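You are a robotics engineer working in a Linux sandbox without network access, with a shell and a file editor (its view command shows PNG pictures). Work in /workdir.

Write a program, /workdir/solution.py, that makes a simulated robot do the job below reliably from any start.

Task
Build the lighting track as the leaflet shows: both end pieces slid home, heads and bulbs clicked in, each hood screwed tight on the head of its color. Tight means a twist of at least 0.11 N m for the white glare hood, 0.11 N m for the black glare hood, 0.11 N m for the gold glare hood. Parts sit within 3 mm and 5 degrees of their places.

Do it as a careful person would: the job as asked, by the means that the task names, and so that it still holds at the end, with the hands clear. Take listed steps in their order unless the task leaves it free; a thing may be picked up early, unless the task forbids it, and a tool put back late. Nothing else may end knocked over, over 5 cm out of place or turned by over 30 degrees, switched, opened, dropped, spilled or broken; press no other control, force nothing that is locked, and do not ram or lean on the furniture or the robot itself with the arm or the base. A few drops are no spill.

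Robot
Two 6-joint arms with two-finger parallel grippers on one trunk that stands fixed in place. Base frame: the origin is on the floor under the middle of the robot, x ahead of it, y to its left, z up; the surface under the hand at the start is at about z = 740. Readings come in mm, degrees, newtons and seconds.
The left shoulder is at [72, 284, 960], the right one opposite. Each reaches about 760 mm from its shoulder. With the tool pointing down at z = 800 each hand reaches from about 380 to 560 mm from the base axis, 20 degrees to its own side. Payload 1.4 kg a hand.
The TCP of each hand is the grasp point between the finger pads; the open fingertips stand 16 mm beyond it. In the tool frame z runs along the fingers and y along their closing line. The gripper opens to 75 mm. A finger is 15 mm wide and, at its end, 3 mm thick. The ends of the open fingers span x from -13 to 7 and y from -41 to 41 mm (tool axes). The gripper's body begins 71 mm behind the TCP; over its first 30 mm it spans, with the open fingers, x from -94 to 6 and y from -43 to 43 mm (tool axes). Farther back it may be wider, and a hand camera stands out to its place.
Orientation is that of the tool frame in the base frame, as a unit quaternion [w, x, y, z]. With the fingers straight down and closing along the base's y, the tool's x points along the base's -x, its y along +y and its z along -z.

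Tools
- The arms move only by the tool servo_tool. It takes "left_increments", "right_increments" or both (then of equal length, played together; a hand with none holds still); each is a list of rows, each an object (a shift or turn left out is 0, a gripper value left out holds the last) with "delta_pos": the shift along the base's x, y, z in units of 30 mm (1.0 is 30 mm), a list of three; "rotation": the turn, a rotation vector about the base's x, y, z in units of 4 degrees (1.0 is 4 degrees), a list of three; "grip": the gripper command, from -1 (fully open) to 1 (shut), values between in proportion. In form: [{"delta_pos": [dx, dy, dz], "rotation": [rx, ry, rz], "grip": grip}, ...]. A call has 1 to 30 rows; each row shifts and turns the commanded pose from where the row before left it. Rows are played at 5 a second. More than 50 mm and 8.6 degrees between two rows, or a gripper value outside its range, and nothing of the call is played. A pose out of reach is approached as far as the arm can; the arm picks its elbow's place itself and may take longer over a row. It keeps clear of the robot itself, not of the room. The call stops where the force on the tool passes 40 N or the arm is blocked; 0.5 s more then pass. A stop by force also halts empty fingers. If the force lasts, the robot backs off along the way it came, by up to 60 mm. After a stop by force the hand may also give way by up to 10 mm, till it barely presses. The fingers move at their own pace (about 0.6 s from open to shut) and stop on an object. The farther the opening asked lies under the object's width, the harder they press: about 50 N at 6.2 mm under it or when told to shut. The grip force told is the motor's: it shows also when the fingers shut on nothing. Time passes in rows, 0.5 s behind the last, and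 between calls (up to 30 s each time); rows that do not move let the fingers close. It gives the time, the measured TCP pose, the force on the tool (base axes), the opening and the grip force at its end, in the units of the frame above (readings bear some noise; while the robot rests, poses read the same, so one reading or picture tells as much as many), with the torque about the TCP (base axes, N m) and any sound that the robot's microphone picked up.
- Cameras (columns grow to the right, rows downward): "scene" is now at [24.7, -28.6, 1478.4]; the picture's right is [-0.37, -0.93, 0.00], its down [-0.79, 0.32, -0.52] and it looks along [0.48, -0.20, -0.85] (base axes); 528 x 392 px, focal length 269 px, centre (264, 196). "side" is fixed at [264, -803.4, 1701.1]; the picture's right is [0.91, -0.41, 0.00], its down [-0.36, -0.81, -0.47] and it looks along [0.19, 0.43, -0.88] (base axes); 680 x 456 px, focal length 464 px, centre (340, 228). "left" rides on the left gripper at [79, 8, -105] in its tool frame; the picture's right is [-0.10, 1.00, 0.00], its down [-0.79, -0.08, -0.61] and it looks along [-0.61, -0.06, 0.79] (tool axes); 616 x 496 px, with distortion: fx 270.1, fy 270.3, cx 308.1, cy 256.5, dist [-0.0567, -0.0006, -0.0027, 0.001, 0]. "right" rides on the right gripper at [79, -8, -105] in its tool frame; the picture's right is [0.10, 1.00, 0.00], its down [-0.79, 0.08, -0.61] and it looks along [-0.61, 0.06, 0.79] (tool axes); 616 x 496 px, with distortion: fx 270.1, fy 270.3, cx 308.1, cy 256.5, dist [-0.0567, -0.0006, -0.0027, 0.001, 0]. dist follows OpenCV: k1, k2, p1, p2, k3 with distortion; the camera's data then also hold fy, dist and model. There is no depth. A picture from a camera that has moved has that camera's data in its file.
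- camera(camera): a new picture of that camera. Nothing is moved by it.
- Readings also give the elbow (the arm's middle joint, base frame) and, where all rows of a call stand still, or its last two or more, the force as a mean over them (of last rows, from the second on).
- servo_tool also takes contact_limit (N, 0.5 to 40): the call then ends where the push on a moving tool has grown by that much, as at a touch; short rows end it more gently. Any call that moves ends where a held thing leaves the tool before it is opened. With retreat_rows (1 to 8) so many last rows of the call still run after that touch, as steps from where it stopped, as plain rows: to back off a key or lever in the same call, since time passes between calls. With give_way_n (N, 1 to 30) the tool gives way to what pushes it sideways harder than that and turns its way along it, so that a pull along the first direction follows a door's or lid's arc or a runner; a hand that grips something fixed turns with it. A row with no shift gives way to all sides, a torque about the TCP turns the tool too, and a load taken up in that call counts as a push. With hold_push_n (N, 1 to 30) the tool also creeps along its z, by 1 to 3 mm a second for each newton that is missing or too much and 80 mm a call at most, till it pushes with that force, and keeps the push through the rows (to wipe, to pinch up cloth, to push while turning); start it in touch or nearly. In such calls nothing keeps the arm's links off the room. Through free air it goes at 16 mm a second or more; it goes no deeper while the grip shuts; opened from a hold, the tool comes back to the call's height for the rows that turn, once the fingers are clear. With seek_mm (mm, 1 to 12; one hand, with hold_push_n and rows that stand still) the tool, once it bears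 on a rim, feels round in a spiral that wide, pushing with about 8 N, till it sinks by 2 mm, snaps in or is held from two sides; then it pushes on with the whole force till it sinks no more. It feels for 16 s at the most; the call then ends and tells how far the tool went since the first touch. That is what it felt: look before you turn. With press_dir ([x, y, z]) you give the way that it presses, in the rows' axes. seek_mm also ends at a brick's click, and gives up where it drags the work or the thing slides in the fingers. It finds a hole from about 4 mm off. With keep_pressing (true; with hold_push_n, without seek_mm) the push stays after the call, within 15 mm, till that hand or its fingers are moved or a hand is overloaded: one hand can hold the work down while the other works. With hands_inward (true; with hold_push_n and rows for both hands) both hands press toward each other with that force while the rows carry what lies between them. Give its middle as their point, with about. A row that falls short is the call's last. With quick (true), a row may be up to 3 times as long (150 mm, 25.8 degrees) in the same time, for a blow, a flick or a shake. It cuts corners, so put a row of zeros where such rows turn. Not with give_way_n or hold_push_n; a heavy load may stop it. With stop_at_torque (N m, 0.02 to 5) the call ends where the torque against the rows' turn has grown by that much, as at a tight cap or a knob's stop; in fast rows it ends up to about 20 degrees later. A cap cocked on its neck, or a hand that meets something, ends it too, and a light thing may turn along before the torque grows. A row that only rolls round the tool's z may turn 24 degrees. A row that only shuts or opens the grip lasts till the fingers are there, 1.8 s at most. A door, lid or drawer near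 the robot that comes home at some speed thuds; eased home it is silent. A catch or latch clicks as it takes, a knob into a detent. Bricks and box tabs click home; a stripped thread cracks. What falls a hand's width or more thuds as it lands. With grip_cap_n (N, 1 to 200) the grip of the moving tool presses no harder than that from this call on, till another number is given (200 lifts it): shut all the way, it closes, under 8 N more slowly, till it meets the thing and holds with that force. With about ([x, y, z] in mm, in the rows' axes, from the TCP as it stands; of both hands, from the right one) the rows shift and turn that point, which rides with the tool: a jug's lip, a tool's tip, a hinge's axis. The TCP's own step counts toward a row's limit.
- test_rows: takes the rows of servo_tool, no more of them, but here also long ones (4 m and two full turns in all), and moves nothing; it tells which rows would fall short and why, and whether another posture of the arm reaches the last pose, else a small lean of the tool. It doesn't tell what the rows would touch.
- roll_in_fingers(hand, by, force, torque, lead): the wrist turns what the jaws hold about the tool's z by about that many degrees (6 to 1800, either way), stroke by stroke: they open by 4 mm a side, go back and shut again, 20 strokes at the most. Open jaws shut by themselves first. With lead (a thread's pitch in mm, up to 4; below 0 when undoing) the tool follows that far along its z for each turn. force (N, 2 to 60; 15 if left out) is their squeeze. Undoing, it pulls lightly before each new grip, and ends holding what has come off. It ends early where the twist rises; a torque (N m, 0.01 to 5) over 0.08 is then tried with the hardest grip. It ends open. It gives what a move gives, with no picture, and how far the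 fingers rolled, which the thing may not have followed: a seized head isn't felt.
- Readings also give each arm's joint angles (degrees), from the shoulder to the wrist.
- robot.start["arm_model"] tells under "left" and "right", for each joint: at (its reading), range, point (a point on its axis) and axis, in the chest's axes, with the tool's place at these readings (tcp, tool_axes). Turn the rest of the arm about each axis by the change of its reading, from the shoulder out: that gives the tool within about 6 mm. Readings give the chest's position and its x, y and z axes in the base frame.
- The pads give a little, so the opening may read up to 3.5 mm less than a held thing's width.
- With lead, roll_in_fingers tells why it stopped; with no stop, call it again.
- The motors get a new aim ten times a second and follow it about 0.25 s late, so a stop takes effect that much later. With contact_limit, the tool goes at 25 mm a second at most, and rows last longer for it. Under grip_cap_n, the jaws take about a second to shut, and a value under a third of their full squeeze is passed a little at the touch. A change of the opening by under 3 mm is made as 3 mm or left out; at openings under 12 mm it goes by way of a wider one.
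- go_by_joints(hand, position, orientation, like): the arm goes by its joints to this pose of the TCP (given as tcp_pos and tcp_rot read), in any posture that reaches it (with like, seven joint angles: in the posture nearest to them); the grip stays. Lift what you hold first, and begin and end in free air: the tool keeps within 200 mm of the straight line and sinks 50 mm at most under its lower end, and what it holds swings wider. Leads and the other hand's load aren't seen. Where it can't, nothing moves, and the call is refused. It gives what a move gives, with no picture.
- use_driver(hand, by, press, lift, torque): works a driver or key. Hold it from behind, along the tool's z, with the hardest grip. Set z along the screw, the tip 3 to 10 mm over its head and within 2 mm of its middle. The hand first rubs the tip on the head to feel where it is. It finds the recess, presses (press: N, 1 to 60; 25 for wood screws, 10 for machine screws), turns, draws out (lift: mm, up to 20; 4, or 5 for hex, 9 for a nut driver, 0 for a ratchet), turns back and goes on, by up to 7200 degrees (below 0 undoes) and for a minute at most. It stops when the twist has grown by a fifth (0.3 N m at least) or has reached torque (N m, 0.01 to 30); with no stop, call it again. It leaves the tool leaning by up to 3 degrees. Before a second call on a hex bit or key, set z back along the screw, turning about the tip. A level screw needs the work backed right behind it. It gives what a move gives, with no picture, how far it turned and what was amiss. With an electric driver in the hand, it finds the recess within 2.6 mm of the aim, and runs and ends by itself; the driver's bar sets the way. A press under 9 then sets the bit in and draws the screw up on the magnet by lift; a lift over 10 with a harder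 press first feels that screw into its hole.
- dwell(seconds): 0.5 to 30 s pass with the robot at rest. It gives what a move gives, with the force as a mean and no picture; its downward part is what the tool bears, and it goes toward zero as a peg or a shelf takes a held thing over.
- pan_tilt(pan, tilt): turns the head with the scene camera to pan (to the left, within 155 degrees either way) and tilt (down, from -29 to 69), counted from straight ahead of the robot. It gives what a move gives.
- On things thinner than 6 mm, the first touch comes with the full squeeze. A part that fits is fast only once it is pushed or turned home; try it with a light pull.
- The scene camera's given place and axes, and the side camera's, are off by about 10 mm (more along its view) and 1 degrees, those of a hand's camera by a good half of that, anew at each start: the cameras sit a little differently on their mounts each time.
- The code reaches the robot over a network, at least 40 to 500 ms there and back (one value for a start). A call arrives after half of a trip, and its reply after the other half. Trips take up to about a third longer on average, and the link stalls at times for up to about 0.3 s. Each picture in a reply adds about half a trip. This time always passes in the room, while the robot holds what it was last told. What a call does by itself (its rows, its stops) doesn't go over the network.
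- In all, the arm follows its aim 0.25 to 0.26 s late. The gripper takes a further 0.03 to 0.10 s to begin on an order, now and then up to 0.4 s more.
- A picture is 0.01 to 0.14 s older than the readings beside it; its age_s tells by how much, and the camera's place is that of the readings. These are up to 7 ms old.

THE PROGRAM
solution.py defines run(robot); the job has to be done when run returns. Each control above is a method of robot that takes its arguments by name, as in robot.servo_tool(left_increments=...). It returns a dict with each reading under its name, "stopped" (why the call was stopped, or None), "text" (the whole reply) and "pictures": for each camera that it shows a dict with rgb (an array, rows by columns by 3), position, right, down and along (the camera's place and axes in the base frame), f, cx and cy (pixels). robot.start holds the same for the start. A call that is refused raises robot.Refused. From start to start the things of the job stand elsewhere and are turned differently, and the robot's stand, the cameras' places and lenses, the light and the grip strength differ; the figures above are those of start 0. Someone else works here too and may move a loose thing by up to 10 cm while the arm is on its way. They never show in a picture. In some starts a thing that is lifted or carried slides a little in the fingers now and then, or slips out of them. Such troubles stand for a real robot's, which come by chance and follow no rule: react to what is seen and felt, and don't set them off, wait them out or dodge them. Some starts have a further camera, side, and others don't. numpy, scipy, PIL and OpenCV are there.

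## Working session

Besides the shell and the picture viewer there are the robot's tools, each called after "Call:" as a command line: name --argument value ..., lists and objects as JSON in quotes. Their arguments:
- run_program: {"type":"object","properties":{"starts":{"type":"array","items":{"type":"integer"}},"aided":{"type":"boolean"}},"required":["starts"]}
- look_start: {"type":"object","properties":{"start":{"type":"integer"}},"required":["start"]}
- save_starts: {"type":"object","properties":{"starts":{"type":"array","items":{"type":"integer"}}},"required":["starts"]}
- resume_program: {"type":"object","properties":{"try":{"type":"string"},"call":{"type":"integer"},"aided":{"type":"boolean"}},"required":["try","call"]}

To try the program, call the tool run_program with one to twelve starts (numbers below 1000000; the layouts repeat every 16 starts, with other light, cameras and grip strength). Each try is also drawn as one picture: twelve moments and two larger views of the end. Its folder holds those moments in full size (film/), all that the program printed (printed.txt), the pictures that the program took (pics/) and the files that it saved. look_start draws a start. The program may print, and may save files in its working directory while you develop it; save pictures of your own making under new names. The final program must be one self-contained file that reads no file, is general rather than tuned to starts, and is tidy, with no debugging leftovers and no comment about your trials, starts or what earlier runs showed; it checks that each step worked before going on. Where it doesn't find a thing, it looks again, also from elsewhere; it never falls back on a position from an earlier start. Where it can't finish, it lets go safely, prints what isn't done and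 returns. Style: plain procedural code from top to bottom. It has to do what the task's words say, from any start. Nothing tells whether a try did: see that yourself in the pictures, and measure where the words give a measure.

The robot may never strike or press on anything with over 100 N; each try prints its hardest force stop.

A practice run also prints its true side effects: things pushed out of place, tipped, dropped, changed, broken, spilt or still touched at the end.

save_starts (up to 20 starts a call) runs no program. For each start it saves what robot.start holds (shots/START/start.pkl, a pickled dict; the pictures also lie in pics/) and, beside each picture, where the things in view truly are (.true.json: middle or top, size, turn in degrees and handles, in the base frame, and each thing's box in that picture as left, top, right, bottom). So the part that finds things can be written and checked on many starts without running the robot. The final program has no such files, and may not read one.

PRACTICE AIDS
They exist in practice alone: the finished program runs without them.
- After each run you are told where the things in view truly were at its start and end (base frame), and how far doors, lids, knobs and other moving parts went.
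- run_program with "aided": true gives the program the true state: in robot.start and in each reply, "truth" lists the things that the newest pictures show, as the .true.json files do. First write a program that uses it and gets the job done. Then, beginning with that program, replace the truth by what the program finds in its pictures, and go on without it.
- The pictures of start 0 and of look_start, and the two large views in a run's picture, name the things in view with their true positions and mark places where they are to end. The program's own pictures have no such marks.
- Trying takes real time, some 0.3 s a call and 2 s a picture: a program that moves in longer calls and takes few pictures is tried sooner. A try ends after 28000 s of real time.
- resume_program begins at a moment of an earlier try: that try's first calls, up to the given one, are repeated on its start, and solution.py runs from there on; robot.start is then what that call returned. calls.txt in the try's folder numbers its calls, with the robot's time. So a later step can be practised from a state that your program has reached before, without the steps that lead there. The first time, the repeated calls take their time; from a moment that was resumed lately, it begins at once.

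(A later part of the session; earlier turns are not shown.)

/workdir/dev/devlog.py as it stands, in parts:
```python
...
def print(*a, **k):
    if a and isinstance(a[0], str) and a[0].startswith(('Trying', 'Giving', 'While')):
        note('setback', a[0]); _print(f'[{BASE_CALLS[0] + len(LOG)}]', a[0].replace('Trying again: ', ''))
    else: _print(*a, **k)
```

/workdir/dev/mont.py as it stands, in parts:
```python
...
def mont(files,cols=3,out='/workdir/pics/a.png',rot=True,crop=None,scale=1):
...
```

Call:
run_program --starts '[120,119,124,125,126,127,128,129,130,131,132,133]' --aided false

```text
start 120: the program ran to its end; ended at 2199 s after 1020 calls; force stops 0; side effects: none; picture: runs/039_start120/film.png
truly, at the start (base frame, mm): power feed middle [387.0, 462.0, 753.0], turned 83.0 degrees; end cap middle [745.0, -94.0, 753.0], turned -12.0 degrees; white track head middle [469.0, 198.0, 766.0], turned 40.0 degrees; black track head middle [465.0, 335.0, 766.0], turned -24.0 degrees; gold track head middle [546.0, 287.0, 777.0], turned 89.0 degrees; spot bulb middle [513.0, -185.0, 765.0], turned 167.0 degrees; spot bulb middle [507.0, 63.0, 765.0], turned -32.0 degrees; spot bulb middle [776.0, -358.0, 765.0], turned -143.0 degrees; white glare hood middle [457.0, -340.0, 763.0], turned 117.0 degrees; black glare hood middle [700.0, 57.0, 763.0], turned 5.0 degrees; gold glare hood middle [515.0, -478.0, 763.0], turned -146.0 degrees
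truly, at the end (base frame, mm): power feed middle [561.0, 230.0, 765.0], turned -90.0 degrees; end cap middle [561.0, -173.0, 765.0], turned -90.0 degrees; white track head middle [561.0, 130.0, 806.0], turned 89.0 degrees; black track head middle [561.0, 21.0, 806.0], turned 89.0 degrees; gold track head middle [561.0, -91.0, 806.0], turned 89.0 degrees; spot bulb middle [561.0, 21.0, 844.0], turned 135.0 degrees; spot bulb middle [561.0, 131.0, 844.0], turned -33.0 degrees; spot bulb middle [560.0, -92.0, 845.0], turned -98.0 degrees; white glare hood middle [561.0, 131.0, 865.0], turned 116.0 degrees; black glare hood middle [561.0, 21.0, 865.0], turned 63.0 degrees; gold glare hood middle [560.0, -93.0, 866.0], turned -42.0 degrees
Trying again: the end cap is not where it was.
The lighting track is built.

start 119: the program ran to its end; ended at 1860 s after 897 calls; force stops 0; side effects: none; picture: runs/039_start119/film.png
truly, at the start (base frame, mm): power feed middle [286.0, 363.0, 753.0], turned -108.0 degrees; end cap middle [245.0, -81.0, 753.0], turned 90.0 degrees; white track head middle [534.0, 306.0, 772.0], turned 49.0 degrees; black track head middle [475.0, 451.0, 780.0], turned 158.0 degrees; gold track head middle [509.0, 658.0, 769.0], turned 173.0 degrees; spot bulb middle [553.0, -74.0, 765.0], turned 106.0 degrees; spot bulb middle [367.0, 287.0, 765.0], turned -61.0 degrees; spot bulb middle [304.0, 117.0, 765.0], turned -80.0 degrees; white glare hood middle [646.0, -75.0, 763.0], turned 69.0 degrees; black glare hood middle [634.0, -278.0, 763.0], turned -85.0 degrees; gold glare hood middle [545.0, -202.0, 763.0], turned 120.0 degrees; bulb block middle [558.0, 85.0, 751.0], turned -90.0 degrees; head block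 middle [561.0, 490.0, 751.0], turned -90.0 degrees
truly, at the end (base frame, mm): power feed middle [461.0, 430.0, 765.0], turned -90.0 degrees; end cap middle [461.0, 27.0, 765.0], turned -90.0 degrees; white track head middle [461.0, 330.0, 806.0], turned 89.0 degrees; black track head middle [461.0, 220.0, 806.0], turned 89.0 degrees; gold track head middle [461.0, 110.0, 806.0], turned 89.0 degrees; spot bulb middle [462.0, 110.0, 844.0], turned 121.0 degrees; spot bulb middle [461.0, 330.0, 844.0], turned 106.0 degrees; spot bulb middle [461.0, 220.0, 844.0], turned -172.0 degrees; white glare hood middle [461.0, 330.0, 865.0], turned 37.0 degrees; black glare hood middle [461.0, 220.0, 865.0], turned -68.0 degrees; gold glare hood middle [462.0, 110.0, 865.0], turned -92.0 degrees
Trying again: the end cap is not fast in its place.
Trying again: the white hood is not where it was.
The lighting track is built.

start 124: the program ran to its end; ended at 1697 s after 799 calls; force stops 0; side effects: none; picture: runs/039_start124/film.png
truly, at the start (base frame, mm): power feed middle [227.0, 446.0, 753.0], turned -47.0 degrees; end cap middle [292.0, -231.0, 753.0], turned -80.0 degrees; white track head middle [438.0, 550.0, 766.0], turned 123.0 degrees; black track head middle [348.0, 363.0, 768.0], turned -17.0 degrees; gold track head middle [331.0, 218.0, 767.0], turned -44.0 degrees; spot bulb middle [579.0, 118.0, 765.0], turned 83.0 degrees; spot bulb middle [585.0, 370.0, 765.0], turned -108.0 degrees; spot bulb middle [554.0, -174.0, 765.0], turned 54.0 degrees; white glare hood middle [652.0, -178.0, 763.0], turned -4.0 degrees; black glare hood middle [600.0, -35.0, 763.0], turned 14.0 degrees; gold glare hood middle [382.0,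 -246.0, 763.0], turned 177.0 degrees; head block middle [498.0, 365.0, 751.0], turned -88.0 degrees; bulb block middle [508.0, 35.0, 751.0], turned -90.0 degrees
truly, at the end (base frame, mm): power feed middle [411.0, 380.0, 765.0], turned -90.0 degrees; end cap middle [411.0, -23.0, 765.0], turned -90.0 degrees; white track head middle [411.0, 281.0, 806.0], turned 89.0 degrees; black track head middle [411.0, 169.0, 806.0], turned 89.0 degrees; gold track head middle [411.0, 60.0, 806.0], turned 89.0 degrees; spot bulb middle [411.0, 168.0, 844.0], turned 173.0 degrees; spot bulb middle [411.0, 281.0, 844.0], turned 40.0 degrees; spot bulb middle [412.0, 60.0, 844.0], turned 9.0 degrees; white glare hood middle [411.0, 281.0, 865.0], turned 175.0 degrees; black glare hood middle [411.0, 168.0, 866.0], turned 132.0 degrees; gold glare hood middle [412.0, 60.0, 865.0], turned -48.0 degrees
Trying again: the power feed is not where it was.
The lighting track is built.

start 125: the program ran to its end; ended at 1615 s after 825 calls; force stops 0; side effects: none; picture: runs/039_start125/film.png
truly, at the start (base frame, mm): power feed middle [463.0, 522.0, 753.0], turned -53.0 degrees; end cap middle [260.0, -162.0, 753.0], turned -37.0 degrees; white track head middle [539.0, 115.0, 771.0], turned 34.0 degrees; black track head middle [644.0, 222.0, 766.0], turned 20.0 degrees; gold track head middle [468.0, 422.0, 766.0], turned -158.0 degrees; spot bulb middle [330.0, 242.0, 765.0], turned 68.0 degrees; spot bulb middle [645.0, -24.0, 765.0], turned -57.0 degrees; spot bulb middle [642.0, -118.0, 765.0], turned 152.0 degrees; white glare hood middle [714.0, -256.0, 763.0], turned 26.0 degrees; black glare hood middle [509.0, -504.0, 763.0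], turned 38.0 degrees; gold glare hood middle [308.0, -420.0, 763.0], turned -117.0 degrees; head block middle [561.0, 290.0, 751.0], turned -90.0 degrees; bulb block middle [558.0, -115.0, 751.0], turned -90.0 degrees
truly, at the end (base frame, mm): power feed middle [461.0, 230.0, 765.0], turned -90.0 degrees; end cap middle [461.0, -173.0, 765.0], turned -90.0 degrees; white track head middle [462.0, 130.0, 806.0], turned 89.0 degrees; black track head middle [461.0, 20.0, 806.0], turned 89.0 degrees; gold track head middle [461.0, -89.0, 806.0], turned 89.0 degrees; spot bulb middle [462.0, 130.0, 844.0], turned -173.0 degrees; spot bulb middle [461.0, 20.0, 844.0], turned -103.0 degrees; spot bulb middle [461.0, -89.0, 844.0], turned 121.0 degrees; white glare hood middle [463.0, 130.0, 865.0], turned 100.0 degrees; black glare hood middle [461.0, 20.0, 865.0], turned 81.0 degrees; gold glare hood middle [461.0, -89.0, 865.0], turned -33.0 degrees
Trying again: the power feed is not where it was.
Trying again: the black hood is not where it was.
Trying again: the black hood is not fast in its place.
The lighting track is built.

start 126: the program ran to its end; ended at 1739 s after 824 calls; force stops 0; side effects: none; picture: runs/039_start126/film.png
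truly, at the start (base frame, mm): power feed middle [567.0, 193.0, 753.0], turned -101.0 degrees; end cap middle [305.0, -30.0, 753.0], turned 45.0 degrees; white track head middle [543.0, 626.0, 766.0], turned -88.0 degrees; black track head middle [309.0, 443.0, 766.0], turned 39.0 degrees; gold track head middle [564.0, 488.0, 766.0], turned 2.0 degrees; spot bulb middle [303.0, 167.0, 765.0], turned 84.0 degrees; spot bulb middle [385.0, -247.0, 765.0], turned 59.0 degrees; spot bulb middle [596.0, 35.0, 765.0], turned -146.0 degrees; white glare hood middle [594.0, -90.0, 763.0], turned -153.0 degrees; black glare hood middle [536.0, -219.0, 763.0], turned 159.0 degrees; gold glare hood middle [374.0, -367.0, 763.0], turned -117.0 degrees; head block middle [493.0, 436.0, 751.0], turned -87.0 degrees; bulb block middle [508.0, -15.0, 751.0], turned -90.0 degrees
truly, at the end (base frame, mm): power feed middle [411.0, 330.0, 765.0], turned -90.0 degrees; end cap middle [411.0, -73.0, 765.0], turned -90.0 degrees; white track head middle [412.0, 230.0, 806.0], turned 89.0 degrees; black track head middle [411.0, 120.0, 806.0], turned 89.0 degrees; gold track head middle [411.0, 10.0, 806.0], turned 89.0 degrees; spot bulb middle [412.0, 230.0, 844.0], turned -52.0 degrees; spot bulb middle [411.0, 10.0, 844.0], turned -2.0 degrees; spot bulb middle [412.0, 120.0, 844.0], turned 167.0 degrees; white glare hood middle [412.0, 230.0, 865.0], turned -80.0 degrees; black glare hood middle [412.0, 120.0, 865.0], turned -54.0 degrees; gold glare hood middle [411.0, 10.0, 865.0], turned 2.0 degrees; head block middle [493.0, 436.0, 751.0], turned -87.0 degrees
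Trying again: the end cap is not where it was.
Trying again: the hand has met something.
The lighting track is built.

start 127: the program ran to its end; ended at 1770 s after 806 calls; force stops 0; side effects: none; picture: runs/039_start127/film.png
truly, at the start (base frame, mm): power feed middle [247.0, 411.0, 753.0], turned 98.0 degrees; end cap middle [612.0, -63.0, 753.0], turned -4.0 degrees; white track head middle [524.0, 593.0, 770.0], turned -159.0 degrees; black track head middle [363.0, 440.0, 766.0], turned -79.0 degrees; gold track head middle [652.0, 278.0, 766.0], turned -74.0 degrees; spot bulb middle [576.0, 377.0, 765.0], turned 161.0 degrees; spot bulb middle [327.0, 302.0, 765.0], turned -77.0 degrees; spot bulb middle [511.0, 101.0, 765.0], turned -84.0 degrees; white glare hood middle [659.0, 95.0, 763.0], turned 72.0 degrees; black glare hood middle [560.0, -149.0, 763.0], turned -12.0 degrees; gold glare hood middle [273.0, 162.0, 763.0], turned -93.0 degrees; bulb block middle [558.0, 185.0, 751.0], turned -90.0 degrees
truly, at the end (base frame, mm): power feed middle [461.0, 530.0, 765.0], turned -90.0 degrees; end cap middle [461.0, 127.0, 765.0], turned -90.0 degrees; white track head middle [461.0, 430.0, 806.0], turned 89.0 degrees; black track head middle [461.0, 320.0, 806.0], turned 89.0 degrees; gold track head middle [461.0, 210.0, 806.0], turned 89.0 degrees; spot bulb middle [461.0, 430.0, 844.0], turned -119.0 degrees; spot bulb middle [461.0, 321.0, 844.0], turned -169.0 degrees; spot bulb middle [462.0, 210.0, 844.0], turned -70.0 degrees; white glare hood middle [461.0, 431.0, 865.0], turned -169.0 degrees; black glare hood middle [461.0, 321.0, 865.0], turned 106.0 degrees; gold glare hood middle [462.0,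 210.0, 865.0], turned -169.0 degrees
Trying again: the end cap is not where it was.
Trying again: the bulb 1 is not where it was.
The lighting track is built.

start 128: the program ran to its end; ended at 1763 s after 948 calls; force stops 0; side effects: none; picture: runs/039_start128/film.png
truly, at the start (base frame, mm): power feed middle [280.0, -79.0, 753.0], turned 136.0 degrees; end cap middle [605.0, -658.0, 753.0], turned 122.0 degrees; white track head middle [379.0, -250.0, 766.0], turned -128.0 degrees; black track head middle [663.0, -86.0, 766.0], turned -49.0 degrees; gold track head middle [554.0, 172.0, 769.0], turned 137.0 degrees; spot bulb middle [569.0, -255.0, 765.0], turned 7.0 degrees; spot bulb middle [699.0, -238.0, 765.0], turned 111.0 degrees; spot bulb middle [324.0, -575.0, 765.0], turned 64.0 degrees; white glare hood middle [511.0, -670.0, 763.0], turned -12.0 degrees; black glare hood middle [666.0, -425.0, 763.0], turned -151.0 degrees; gold glare hood middle [284.0, -682.0, 763.0], turned -23.0 degrees; bulb block middle [558.0, -415.0, 751.0], turned -90.0 degrees; head block middle [554.0, -10.0, 751.0], turned -93.0 degrees
truly, at the end (base frame, mm): power feed middle [461.0, -70.0, 765.0], turned -90.0 degrees; end cap middle [461.0, -473.0, 765.0], turned -90.0 degrees; white track head middle [461.0, -170.0, 806.0], turned 89.0 degrees; black track head middle [461.0, -280.0, 806.0], turned 89.0 degrees; gold track head middle [461.0, -390.0, 806.0], turned 89.0 degrees; spot bulb middle [461.0, -280.0, 844.0], turned 21.0 degrees; spot bulb middle [461.0, -170.0, 844.0], turned -159.0 degrees; spot bulb middle [461.0, -390.0, 844.0], turned 153.0 degrees; white glare hood middle [462.0, -170.0, 865.0], turned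 36.0 degrees; black glare hood middle [461.0, -280.0, 865.0], turned -141.0 degrees; gold glare hood middle [461.0, -390.0, 865.0], turned -43.0 degrees
Trying again: the black head slipped out of the fingers.
Trying again: the bulb 1 does not click in.
The lighting track is built.

start 129: the program ran to its end; ended at 1349 s after 711 calls; force stops 0; side effects: none; picture: runs/039_start129/film.png
truly, at the start (base frame, mm): power feed middle [322.0, -56.0, 753.0], turned -88.0 degrees; end cap middle [418.0, -23.0, 753.0], turned 97.0 degrees; white track head middle [408.0, 287.0, 766.0], turned -125.0 degrees; black track head middle [659.0, 369.0, 769.0], turned 97.0 degrees; gold track head middle [555.0, 242.0, 766.0], turned 166.0 degrees; spot bulb middle [726.0, -80.0, 765.0], turned -11.0 degrees; spot bulb middle [662.0, -201.0, 765.0], turned -144.0 degrees; spot bulb middle [611.0, -23.0, 765.0], turned 30.0 degrees; white glare hood middle [562.0, -448.0, 763.0], turned 1.0 degrees; black glare hood middle [596.0, -563.0, 763.0], turned -160.0 degrees; gold glare hood middle [440.0, -459.0, 763.0], turned -157.0 degrees
truly, at the end (base frame, mm): power feed middle [511.0, 130.0, 765.0], turned -90.0 degrees; end cap middle [512.0, -273.0, 765.0], turned -90.0 degrees; white track head middle [511.0, 30.0, 806.0], turned 90.0 degrees; black track head middle [466.0, -82.0, 780.0], turned 106.0 degrees; gold track head middle [510.0, -189.0, 806.0], turned 90.0 degrees; spot bulb middle [329.0, -65.0, 765.0], turned 67.0 degrees; spot bulb middle [662.0, -201.0, 765.0], turned -144.0 degrees; spot bulb middle [511.0, 30.0, 844.0], turned 29.0 degrees; white glare hood middle [562.0, -448.0, 763.0], turned 1.0 degrees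; black glare hood middle [596.0, -563.0, 763.0], turned -160.0 degrees; gold glare hood middle [440.0, -459.0, 763.0], turned -157.0 degrees
Trying again: the bulb 2 is not where it was.
Trying again: the bulb 2 does not click in.
Trying again: the bulb 2 does not click in.
Trying again: the bulb 2 does not click in.
Trying again: the bulb 2 is not fast in its place.
Trying again: the bulb 2 is not where it was.
Trying again: the bulb 2 does not click in.
Trying again: the bulb 2 does not click in.
Trying again: the bulb 2 does not click in.
Giving up: the bulb 2 could not be fitted.
Not done: bulb 2, bulb 3, white hood, black hood, gold hood.

start 130: the program ran to its end; ended at 1841 s after 844 calls; force stops 0; side effects: none; picture: runs/039_start130/film.png
truly, at the start (base frame, mm): power feed middle [372.0, 340.0, 753.0], turned 170.0 degrees; end cap middle [367.0, -222.0, 753.0], turned -163.0 degrees; white track head middle [382.0, 169.0, 768.0], turned 85.0 degrees; black track head middle [523.0, 0.0, 768.0], turned 1.0 degrees; gold track head middle [600.0, 290.0, 776.0], turned 61.0 degrees; spot bulb middle [687.0, -246.0, 759.0], turned -99.0 degrees; spot bulb middle [590.0, -529.0, 765.0], turned -11.0 degrees; spot bulb middle [291.0, -215.0, 765.0], turned 10.0 degrees; white glare hood middle [664.0, -380.0, 763.0], turned -88.0 degrees; black glare hood middle [539.0, -429.0, 763.0], turned -97.0 degrees; gold glare hood middle [329.0, -574.0, 763.0], turned -130.0 degrees; head block middle [561.0, 190.0, 751.0], turned -90.0 degrees
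truly, at the end (base frame, mm): power feed middle [461.0, 130.0, 765.0], turned -90.0 degrees; end cap middle [461.0, -273.0, 765.0], turned -90.0 degrees; white track head middle [461.0, 30.0, 806.0], turned 89.0 degrees; black track head middle [461.0, -80.0, 806.0], turned 89.0 degrees; gold track head middle [461.0, -190.0, 805.0], turned 89.0 degrees; spot bulb middle [462.0, -80.0, 844.0], turned -163.0 degrees; spot bulb middle [461.0, -190.0, 844.0], turned -43.0 degrees; spot bulb middle [461.0, 30.0, 844.0], turned -46.0 degrees; white glare hood middle [461.0, 30.0, 865.0], turned -15.0 degrees; black glare hood middle [462.0, -79.0, 866.0], turned 34.0 degrees; gold glare hood middle [461.0, -190.0, 865.0], turned -162.0 degrees
The lighting track is built.

start 131: the program ran to its end; ended at 1734 s after 831 calls; force stops 0; side effects: none; picture: runs/039_start131/film.png
truly, at the start (base frame, mm): power feed middle [254.0, 302.0, 753.0], turned 58.0 degrees; end cap middle [286.0, 26.0, 753.0], turned 87.0 degrees; white track head middle [297.0, 178.0, 766.0], turned 166.0 degrees; black track head middle [613.0, 266.0, 766.0], turned -64.0 degrees; gold track head middle [587.0, 369.0, 766.0], turned -33.0 degrees; spot bulb middle [451.0, -222.0, 765.0], turned -29.0 degrees; spot bulb middle [626.0, -115.0, 765.0], turned -33.0 degrees; spot bulb middle [582.0, 115.0, 765.0], turned -58.0 degrees; white glare hood middle [466.0, -326.0, 763.0], turned -136.0 degrees; black glare hood middle [288.0, -210.0, 763.0], turned 10.0 degrees; gold glare hood middle [307.0, -399.0, 763.0], turned -38.0 degrees; bulb block middle [508.0, -65.0, 751.0], turned -90.0 degrees; head block middle [503.0, 317.0, 751.0], turned -85.0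 degrees
truly, at the end (base frame, mm): power feed middle [411.0, 280.0, 765.0], turned -90.0 degrees; end cap middle [411.0, -123.0, 765.0], turned -90.0 degrees; white track head middle [411.0, 180.0, 806.0], turned 89.0 degrees; black track head middle [411.0, 70.0, 806.0], turned 89.0 degrees; gold track head middle [411.0, -40.0, 806.0], turned 89.0 degrees; spot bulb middle [411.0, -40.0, 844.0], turned -77.0 degrees; spot bulb middle [411.0, 70.0, 844.0], turned -65.0 degrees; spot bulb middle [411.0, 180.0, 844.0], turned -104.0 degrees; white glare hood middle [411.0, 180.0, 865.0], turned -137.0 degrees; black glare hood middle [411.0, 70.0, 865.0], turned 98.0 degrees; gold glare hood middle [411.0, -39.0, 865.0], turned -70.0 degrees
The lighting track is built.

start 132: the program ran to its end; ended at 1542 s after 714 calls; force stops 0; side effects: none; picture: runs/039_start132/film.png
truly, at the start (base frame, mm): power feed middle [225.0, 49.0, 753.0], turned 122.0 degrees; end cap middle [241.0, -472.0, 753.0], turned -120.0 degrees; white track head middle [475.0, 325.0, 766.0], turned 100.0 degrees; black track head middle [403.0, 218.0, 766.0], turned 44.0 degrees; gold track head middle [487.0, -39.0, 769.0], turned 15.0 degrees; spot bulb middle [622.0, 49.0, 765.0], turned -131.0 degrees; spot bulb middle [315.0, -225.0, 765.0], turned 151.0 degrees; spot bulb middle [409.0, -507.0, 765.0], turned 38.0 degrees; white glare hood middle [610.0, -488.0, 763.0], turned 139.0 degrees; black glare hood middle [501.0, -537.0, 763.0], turned -104.0 degrees; gold glare hood middle [498.0, -450.0, 763.0], turned -10.0 degrees; bulb block middle [508.0, -265.0, 751.0], turned -90.0 degrees; head block middle [511.0, 140.0, 751.0],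 turned -90.0 degrees
truly, at the end (base frame, mm): power feed middle [411.0, 80.0, 765.0], turned -90.0 degrees; end cap middle [411.0, -323.0, 765.0], turned -90.0 degrees; white track head middle [411.0, -20.0, 806.0], turned 89.0 degrees; black track head middle [411.0, -130.0, 806.0], turned 89.0 degrees; gold track head middle [411.0, -240.0, 806.0], turned 89.0 degrees; spot bulb middle [411.0, -20.0, 844.0], turned 73.0 degrees; spot bulb middle [411.0, -130.0, 844.0], turned 180.0 degrees; spot bulb middle [411.0, -240.0, 844.0], turned 99.0 degrees; white glare hood middle [411.0, -20.0, 865.0], turned -101.0 degrees; black glare hood middle [411.0, -130.0, 865.0], turned -17.0 degrees; gold glare hood middle [411.0, -240.0, 865.0], turned 65.0 degrees
Trying again: the bulb 1 is not where it was.
The lighting track is built.

start 133: the program ran to its end; ended at 1768 s after 885 calls; force stops 0; side effects: none; picture: runs/039_start133/film.png
truly, at the start (base frame, mm): power feed middle [364.0, 546.0, 753.0], turned 119.0 degrees; end cap middle [362.0, -202.0, 753.0], turned -61.0 degrees; white track head middle [334.0, 260.0, 768.0], turned 98.0 degrees; black track head middle [385.0, 404.0, 778.0], turned 180.0 degrees; gold track head middle [641.0, 473.0, 766.0], turned -6.0 degrees; spot bulb middle [517.0, 228.0, 765.0], turned 152.0 degrees; spot bulb middle [612.0, 195.0, 765.0], turned -147.0 degrees; spot bulb middle [292.0, -285.0, 765.0], turned 59.0 degrees; white glare hood middle [490.0, -291.0, 763.0], turned 36.0 degrees; black glare hood middle [625.0, -159.0, 763.0], turned 124.0 degrees; gold glare hood middle [267.0, 120.0, 763.0], turned -51.0 degrees; bulb block middle [508.0, 35.0, 751.0], turned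 -90.0 degrees; head block middle [574.0, 453.0, 751.0], turned -89.0 degrees
truly, at the end (base frame, mm): power feed middle [411.0, 380.0, 765.0], turned -90.0 degrees; end cap middle [411.0, -23.0, 765.0], turned -90.0 degrees; white track head middle [411.0, 280.0, 806.0], turned 89.0 degrees; black track head middle [411.0, 170.0, 806.0], turned 89.0 degrees; gold track head middle [411.0, 60.0, 806.0], turned 89.0 degrees; spot bulb middle [411.0, 280.0, 844.0], turned -166.0 degrees; spot bulb middle [411.0, 170.0, 844.0], turned -163.0 degrees; spot bulb middle [411.0, 60.0, 844.0], turned 54.0 degrees; white glare hood middle [411.0, 280.0, 865.0], turned 36.0 degrees; black glare hood middle [411.0, 170.0, 865.0], turned 141.0 degrees; gold glare hood middle [411.0, 60.0, 865.0], turned 4.0 degrees
Trying again: the end cap sits badly in the fingers.
Trying again: the end cap cannot be taken as planned.
Trying again: the gold head cannot be taken as planned.
Trying again: the hand has met something.
Trying again: the bulb 3 is not where it was.
The lighting track is built.
```

```bash
cd /workdir; cmp solution.py solution_039.py && echo same; ls runs/039_start129 runs/039_start129/film; ls runs/039_start129/pics | wc -l; cat runs/039_start129/printed.txt; head -5 runs/039_start129/calls.txt | cut -c1-300; grep -n -i "snap\|pop\|thud\|heard" runs/039_start129/calls.txt | cut -c1-200 | head -30
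```

```text
same
runs/039_start129:
calls.txt
film
film.png
pics
printed.txt
solution.py

runs/039_start129/film:
00_0s.png
01_42s.png
02_86s.png
03_168s.png
04_237s.png
05_333s.png
06_463s.png
07_638s.png
08_829s.png
09_1023s.png
10_1198s.png
11_1349s.png
314
Trying again: the bulb 2 is not where it was.
Trying again: the bulb 2 does not click in.
Trying again: the bulb 2 does not click in.
Trying again: the bulb 2 does not click in.
Trying again: the bulb 2 is not fast in its place.
Trying again: the bulb 2 is not where it was.
Trying again: the bulb 2 does not click in.
Trying again: the bulb 2 does not click in.
Trying again: the bulb 2 does not click in.
Giving up: the bulb 2 could not be fitted.
Not done: bulb 2, bulb 3, white hood, black hood, gold hood.
1 0.1 s camera
2 0.2 s camera
3 3.9 s servo_tool
4 7.8 s servo_tool
5 8.9 s pan_tilt
```

View /workdir/runs/039_start129/film.png

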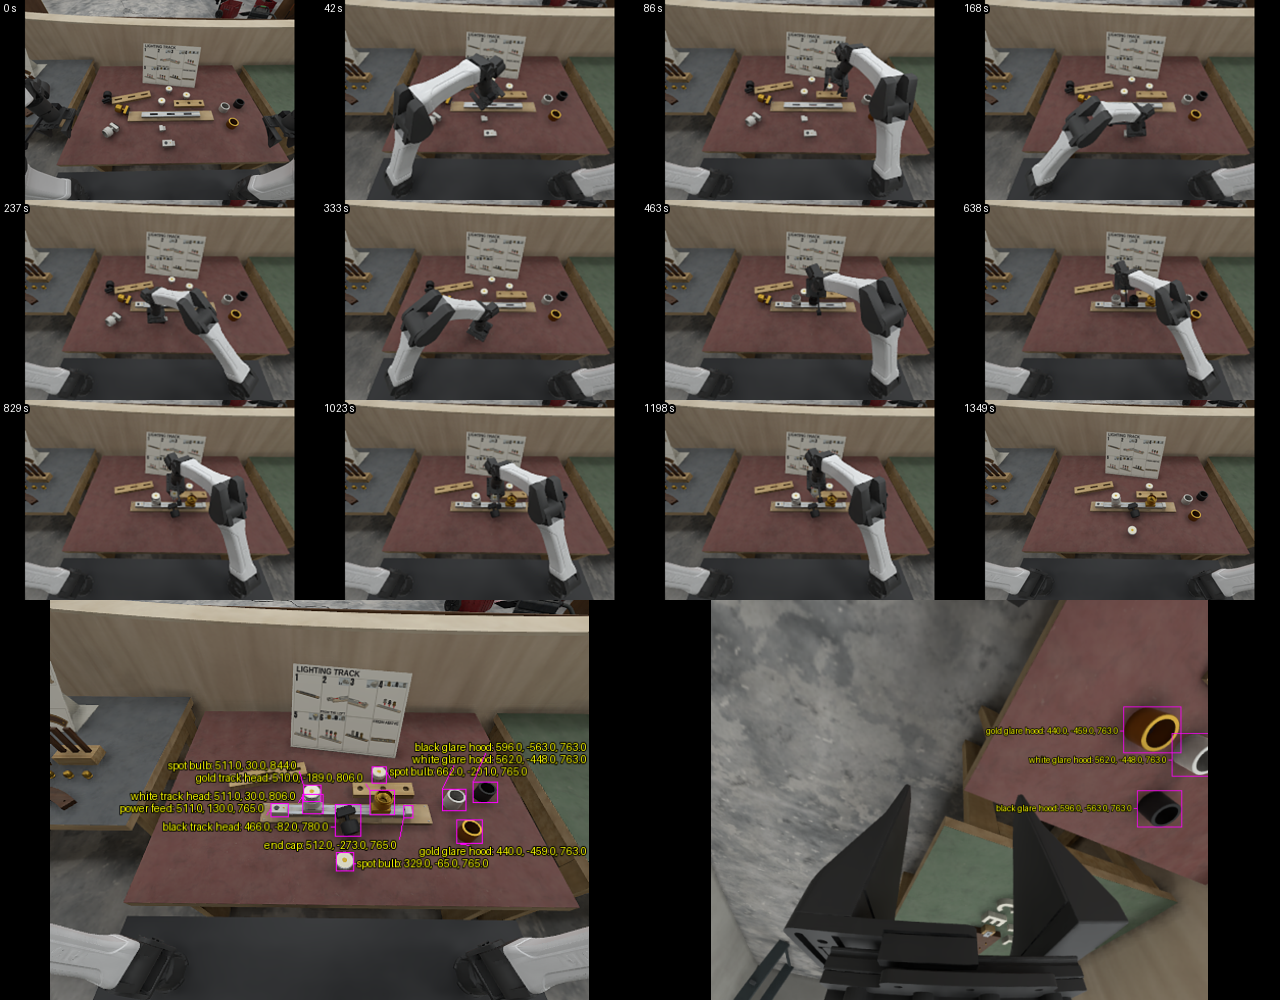

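```bash
cd /workdir; awk '$2>600 && $2<860' runs/039_start129/calls.txt | awk '{printf "%s:%s:%s  ", $1,$2,substr($4,1,3)} END{print ""}' | fold -w 220; ls runs/039_start129/pics | grep png | tr '\n' ' ' | fold -w 220; echo; cat dev/mont.py; cat runs/039_start129/pics/$(ls runs/039_start129/pics | grep json | sed -n 90p)
```

```text
287:601.4:ser  288:603.0:ser  289:604.6:ser  290:606.1:ser  291:607.7:ser  292:609.3:ser  293:610.8:ser  294:612.4:ser  295:614.0:ser  296:615.5:ser  297:617.1:ser  298:618.7:ser  299:620.2:ser  300:621.8:ser  301:623.4:
ser  302:625.0:ser  303:626.5:ser  304:628.1:ser  305:629.7:ser  306:630.6:ser  307:633.2:ser  308:633.2:cam  309:634.9:ser  310:637.8:ser  311:637.8:cam  312:640.1:ser  313:640.2:cam  314:642.3:ser  315:643.7:ser  316:6
46.3:ser  317:646.4:cam  318:649.9:ser  319:650.0:cam  320:652.4:ser  321:652.5:cam  322:654.8:ser  323:656.3:ser  324:657.9:ser  325:659.5:ser  326:661.0:ser  327:662.6:ser  328:664.2:ser  329:665.8:ser  330:667.3:ser  
331:668.9:ser  332:670.5:ser  333:672.0:ser  334:673.6:ser  335:675.2:ser  336:676.7:ser  337:678.3:ser  338:679.9:ser  339:681.4:ser  340:683.0:ser  341:684.6:ser  342:685.5:ser  343:688.1:ser  344:688.1:cam  345:689.5:
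ser  346:693.1:ser  347:693.1:cam  348:695.8:ser  349:695.9:cam  350:698.1:ser  351:699.1:ser  352:701.7:ser  353:705.9:ser  354:705.9:cam  355:709.1:ser  356:709.2:cam  357:710.5:ser  358:715.1:ser  359:715.2:cam  360:7
17.5:ser  361:717.5:cam  362:719.6:ser  363:721.4:ser  364:723.0:ser  365:724.7:ser  366:726.7:ser  367:728.2:ser  368:730.8:ser  369:730.8:cam  370:735.3:ser  371:735.4:cam  372:738.2:ser  373:738.3:cam  374:740.6:ser  
375:740.6:cam  376:743.0:ser  377:744.5:ser  378:746.1:ser  379:746.1:cam  380:748.4:ser  381:750.0:ser  382:751.5:ser  383:753.1:ser  384:754.7:ser  385:756.2:ser  386:757.8:ser  387:759.4:ser  388:760.9:ser  389:762.5:
ser  390:765.1:ser  391:765.1:cam  392:772.7:ser  393:772.8:cam  394:775.7:ser  395:777.7:ser  396:778.6:ser  397:781.2:ser  398:781.3:cam  399:784.7:ser  400:787.8:ser  401:787.9:cam  402:790.2:ser  403:790.2:cam  404:7
92.3:ser  405:793.8:ser  406:796.4:ser  407:796.4:cam  408:803.7:ser  409:804.7:ser  410:804.7:cam  411:807.2:ser  412:808.9:ser  413:810.4:ser  414:812.2:ser  415:813.8:ser  416:813.8:cam  417:816.1:ser  418:817.7:ser  
419:819.3:ser  420:820.8:ser  421:822.4:ser  422:822.5:cam  423:824.8:ser  424:826.4:ser  425:827.9:ser  426:829.5:ser  427:831.1:ser  428:832.6:ser  429:834.2:ser  430:835.8:ser  431:837.3:ser  432:838.9:ser  433:840.5:
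ser  434:842.0:ser  435:843.6:ser  436:845.2:ser  437:846.7:ser  438:848.3:ser  439:849.9:ser  440:851.4:ser  441:853.0:ser  442:855.5:ser  443:855.6:cam  
000_left.png 000_right.png 000_scene.png 000_side.png 001_left.png 002_right.png 007_scene.png 010_left.png 012_left.png 016_left.png 018_left.png 021_left.png 023_left.png 026_left.png 032_right.png 035_right.png 039_ri
ght.png 042_right.png 044_right.png 047_right.png 049_right.png 052_right.png 056_left.png 061_scene.png 063_left.png 067_right.png 073_left.png 075_left.png 082_left.png 084_left.png 091_left.png 114_left.png 120_right.
png 122_right.png 129_right.png 133_right.png 135_right.png 159_right.png 164_left.png 166_left.png 175_left.png 177_left.png 183_left.png 187_left.png 189_left.png 195_left.png 197_left.png 199_left.png 216_left.png 219
_left.png 221_left.png 229_left.png 231_left.png 236_left.png 241_right.png 243_right.png 249_right.png 252_right.png 257_right.png 259_right.png 281_right.png 286_left.png 288_left.png 296_left.png 299_left.png 304_left
.png 309_right.png 311_right.png 316_right.png 319_right.png 325_right.png 349_right.png 353_right.png 355_right.png 359_right.png 361_right.png 363_right.png 387_right.png 390_right.png 392_right.png 397_right.png 400_r
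ight.png 403_right.png 405_right.png 413_right.png 415_right.png 417_right.png 419_right.png 423_right.png 436_right.png 438_right.png 443_right.png 447_right.png 449_right.png 453_right.png 456_right.png 462_right.png 4
68_right.png 490_right.png 493_right.png 498_right.png 503_right.png 505_right.png 512_right.png 514_right.png 520_right.png 523_right.png 540_right.png 543_right.png 548_right.png 552_right.png 554_right.png 559_right.p
ng 561_right.png 567_right.png 569_right.png 572_right.png 594_right.png 597_right.png 599_right.png 601_right.png 604_right.png 606_right.png 611_right.png 614_right.png 619_right.png 622_right.png 624_right.png 627_rig
ht.png 629_right.png 635_right.png 639_right.png 643_right.png 655_right.png 657_right.png 662_right.png 665_right.png 667_right.png 671_right.png 673_right.png 677_right.png 679_right.png 681_right.png 687_right.png 704
_right.png 707_right.png 712_right.png 715_right.png 718_right.png 722_right.png 725_right.png 729_right.png 735_right.png 739_right.png 755_right.png 759_right.png 764_right.png 
import cv2,numpy as np,sys
def mont(files,cols=3,out='/workdir/pics/a.png',rot=True,crop=None,scale=1):
    a=[]
    for f in files:
        im=cv2.imread(f) if isinstance(f,str) else f.copy()
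        if crop: im=im[crop[1]:crop[3],crop[0]:crop[2]]
        if rot: im=cv2.rotate(im,cv2.ROTATE_180)
        if scale!=1: im=cv2.resize(im,None,fx=scale,fy=scale,interpolation=cv2.INTER_CUBIC if scale>1 else cv2.INTER_AREA)
        im=np.ascontiguousarray(im)
        if isinstance(f,str): cv2.putText(im,f.split('/')[-1][:-4],(4,14),0,.5,(0,255,255),1)
        a.append(im)
    H=max(i.shape[0] for i in a); W=max(i.shape[1] for i in a)
    a=[cv2.copyMakeBorder(i,0,H-i.shape[0],0,W-i.shape[1],0) for i in a]
    while len(a)%cols: a.append(a[0]*0)
    cv2.imwrite(out,np.vstack([np.hstack(a[i:i+cols]) for i in range(0,len(a),cols)]))
{"position": [346.7, -84.5, 917.4], "right": [-0.0632, 0.9966, -0.0544], "down": [-0.0679, 0.0501, 0.9964], "along": [0.9957, 0.0667, 0.0645], "f": 270.1, "cx": 308.1, "cy": 256.5, "fy": 270.3, "dist": [-0.0567, -0.0006, -0.0027, 0.001, 0], "model": "radial", "age_s": 0.111}
```

```bash
cd /workdir; python - <<'E'
import sys,glob; sys.path.insert(0,'dev')
from mont import mont
import cv2,numpy as np
P=sorted(glob.glob('runs/039_start129/pics/*.png')); ids=[int(p.split('/')[-1][:3]) for p in P]
cams=[l.split() for l in open('runs/039_start129/calls.txt') if 'camera' in l]
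P2=[p for p,i in zip(P,ids) if i>0]; print(len(P2),len(cams))
sel=[(p,c) for p,c in zip(P2,cams) if 308<=int(c[0])<=410]
print([(p[-13:],c[0],c[1]) for p,c in sel])
ims=[]
for p,c in sel:
    im=cv2.rotate(np.clip(cv2.imread(p)*1.3,0,255).astype(np.uint8),cv2.ROTATE_180); im=cv2.resize(im,None,fx=.55,fy=.55,interpolation=cv2.INTER_AREA); cv2.putText(im,f'call {c[0]}',(4,16),0,.55,(0,255,255),2); ims.append(im)
mont(ims,5,rot=False)
E
```

```text
153 153
[('349_right.png', '308', '633.2'), ('353_right.png', '311', '637.8'), ('355_right.png', '313', '640.2'), ('359_right.png', '317', '646.4'), ('361_right.png', '319', '650.0'), ('363_right.png', '321', '652.5'), ('387_right.png', '344', '688.1'), ('390_right.png', '347', '693.1'), ('392_right.png', '349', '695.9'), ('397_right.png', '354', '705.9'), ('400_right.png', '356', '709.2'), ('403_right.png', '359', '715.2'), ('405_right.png', '361', '717.5'), ('413_right.png', '369', '730.8'), ('415_right.png', '371', '735.4'), ('417_right.png', '373', '738.3'), ('419_right.png', '375', '740.6'), ('423_right.png', '379', '746.1'), ('436_right.png', '391', '765.1'), ('438_right.png', '393', '772.8'), ('443_right.png', '398', '781.3'), ('447_right.png', '401', '787.9'), ('449_right.png', '403', '790.2'), ('453_right.png', '407', '796.4'), ('456_right.png', '410', '804.7')]
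```

View /workdir/pics/a.png

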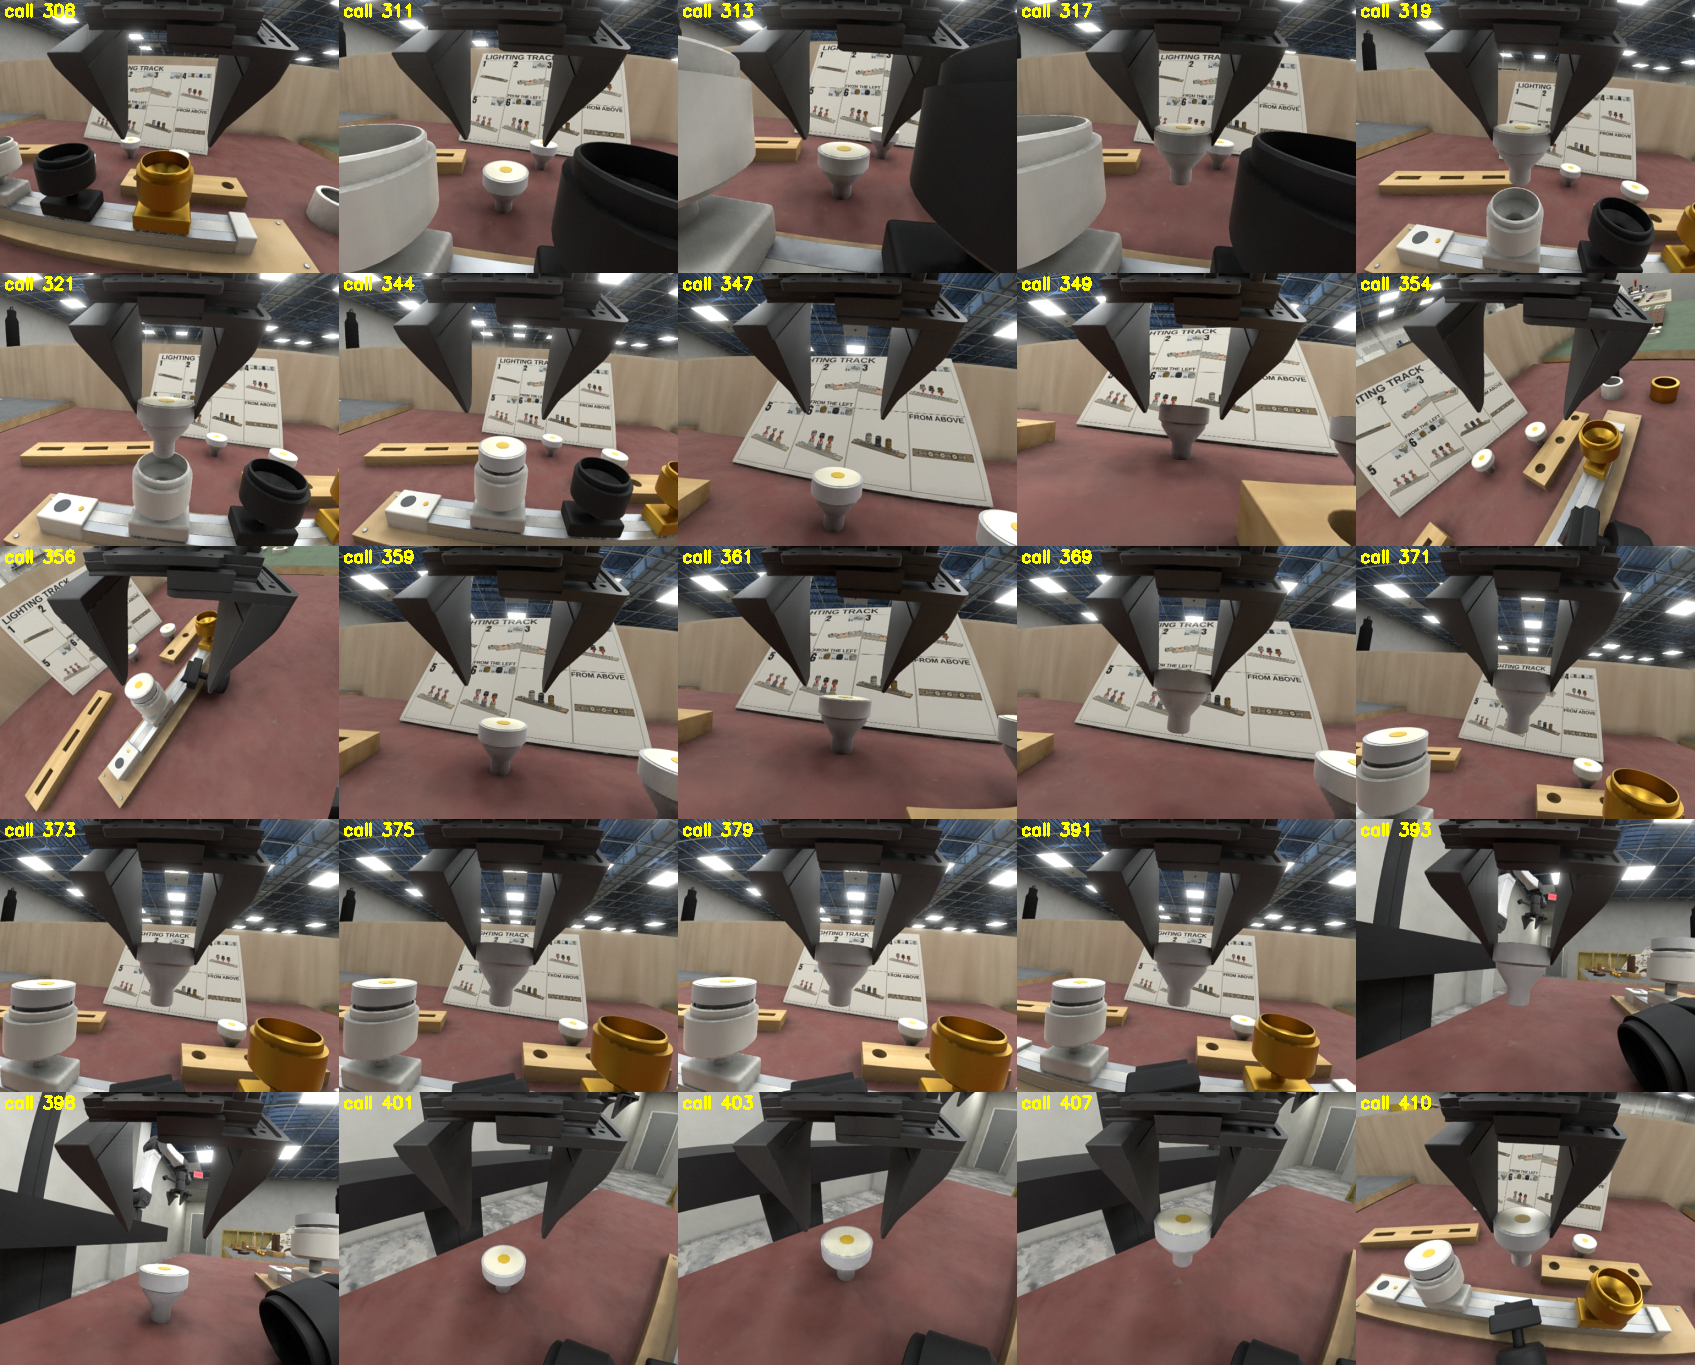

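```bash
cd /workdir; export OMP_NUM_THREADS=1; sed -n 343,358p runs/039_start129/calls.txt; for i in 387 390 392 397; do cut -c1-170 runs/039_start129/pics/${i}_right.json; echo; done; grep -n "def camera_mount" -A12 src/s0*.py; grep -n "def look_further" -A45 src/s06_survey.py src/s07_finding.py | cut -c1-190; ls runs | grep -E "start(1|17|33|49|65|113|97|81)$"
```

```text
343 688.1 s servo_tool
344 688.1 s camera
345 689.5 s servo_tool
346 693.1 s servo_tool
347 693.1 s camera
348 695.8 s servo_tool
349 695.9 s camera
350 698.1 s servo_tool
351 699.1 s servo_tool
352 701.7 s servo_tool
353 705.9 s servo_tool
354 705.9 s camera
355 709.1 s servo_tool
356 709.2 s camera
357 710.5 s servo_tool
358 715.1 s servo_tool
{"position": [356.9, 27.9, 953.6], "right": [-0.0688, 0.9976, -0.0134], "down": [0.1762, 0.0254, 0.984], "along": [0.9819, 0.0653, -0.1776], "f": 270.1, "cx": 308.1, "cy"

{"position": [566.0, -86.9, 856.5], "right": [-0.0615, 0.9962, -0.061], "down": [-0.1072, 0.0542, 0.9928], "along": [0.9923, 0.0676, 0.1034], "f": 270.1, "cx": 308.1, "cy

{"position": [568.7, -86.1, 795.2], "right": [-0.0612, 0.9968, -0.0504], "down": [-0.0844, 0.0452, 0.9954], "along": [0.9945, 0.0652, 0.0815], "f": 270.1, "cx": 308.1, "c

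{"position": [444.0, -29.8, 1038.5], "right": [0.7096, 0.6029, 0.3646], "down": [0.117, -0.6112, 0.7829], "along": [0.6948, -0.5128, -0.5042], "f": 270.1, "cx": 308.1, "c

src/s01_geometry.py:213:def camera_mount(hand, errors):
src/s01_geometry.py-214-    s = SIDE[hand]
src/s01_geometry.py-215-    axes = [[-0.0975 * s, -0.7885, -0.6073], [0.9952, -0.0772 * s, -0.0595 * s], [0, -0.6102, 0.7922]]
src/s01_geometry.py-216-    return nudged(pose(Rotation.from_matrix(axes).as_matrix(), [78.9, 8 * s, -104.5]), errors[..., 18:24])
src/s01_geometry.py-217-
src/s01_geometry.py-218-
src/s01_geometry.py-219-def joint_margin(q):
src/s01_geometry.py-220-    """How far the joints are from their limits; a nearly stretched elbow counts by the reach that is left."""
src/s01_geometry.py-221-    reach_left = stretch(JOINT_LOW[2]) - stretch(np.maximum(q[..., 2], JOINT_LOW[2]))
src/s01_geometry.py-222-    return np.minimum(np.minimum(q - JOINT_LOW, JOINT_HIGH - q).min(-1), reach_left / 1.2)
src/s01_geometry.py-223-
src/s01_geometry.py-224-
src/s01_geometry.py-225-def within_limits(q, margin=0.5):
src/s06_survey.py:142:def look_further(cells, weights, seen):
src/s06_survey.py-143-    """Takes the view that best shows the weighted cells that are not yet well seen. Gives it in a list."""
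src/s06_survey.py-144-    options = []
src/s06_survey.py-145-    for hand in HANDS:
src/s06_survey.py-146-        if not ARM[hand]['load']:
src/s06_survey.py-147-            q, cameras = viewpoints(hand)
src/s06_survey.py-148-            gain = np.maximum(sight_quality(hand, cameras[:800], cells) - seen, 0) @ weights
src/s06_survey.py-149-            worth = gain / (2 + journey_cost(hand, q[:800]))
src/s06_survey.py-150-            options.append((worth.max(), hand, q[worth.argmax()]))
src/s06_survey.py-151-    _, hand, goal = max(options, key=lambda option: option[0])
src/s06_survey.py-152-    try:
src/s06_survey.py-153-        if width_of(hand) < OPEN - 3:
src/s06_survey.py-154-            set_grip(hand, OPEN)
src/s06_survey.py-155-        travel(hand, goal)
src/s06_survey.py-156-    except Setback:
src/s06_survey.py-157-        return []
src/s06_survey.py-158-    return [look(hand)]
src/s06_survey.py-159-
src/s06_survey.py-160-
src/s06_survey.py-161-def begin(robot):
src/s06_survey.py-162-    ROBOT.update(robot=robot, reading=robot.start)
src/s06_survey.py-163-    add_things()
src/s06_survey.py-164-    for hand in HANDS:
src/s06_survey.py-165-        ARM[hand].update(lag=np.zeros(6), force=NO_FORCE, load=None, hold=None, parked=False, heard='')
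src/s06_survey.py-166-        lens = make_view(command('camera', camera=hand)['pictures'][hand], hand)
src/s06_survey.py-167-        SCENE['lens', hand] = {key: lens[key] for key in ('f', 'centre', 'inside')}
src/s06_survey.py-168-    for hand in sorted(HANDS, key=lambda h: -SIDE[h] * place(tool_of(h))[1]):
src/s06_survey.py-169-        park(hand)
src/s06_survey.py-170-    for pan in (0, 25, -25):
src/s06_survey.py-171-        view = look_from_head(pan)
src/s06_survey.py-172-        if find_track(view):
src/s06_survey.py-173-            find_table(view)
src/s06_survey.py-174-            find_leaflet([view])
src/s06_survey.py-175-            return
src/s06_survey.py-176-    raise Setback('the track is not to be seen')
007_start1
026_start1
027_start1
028_start17
029_start33
032_start49
033_start65
037_start113
```

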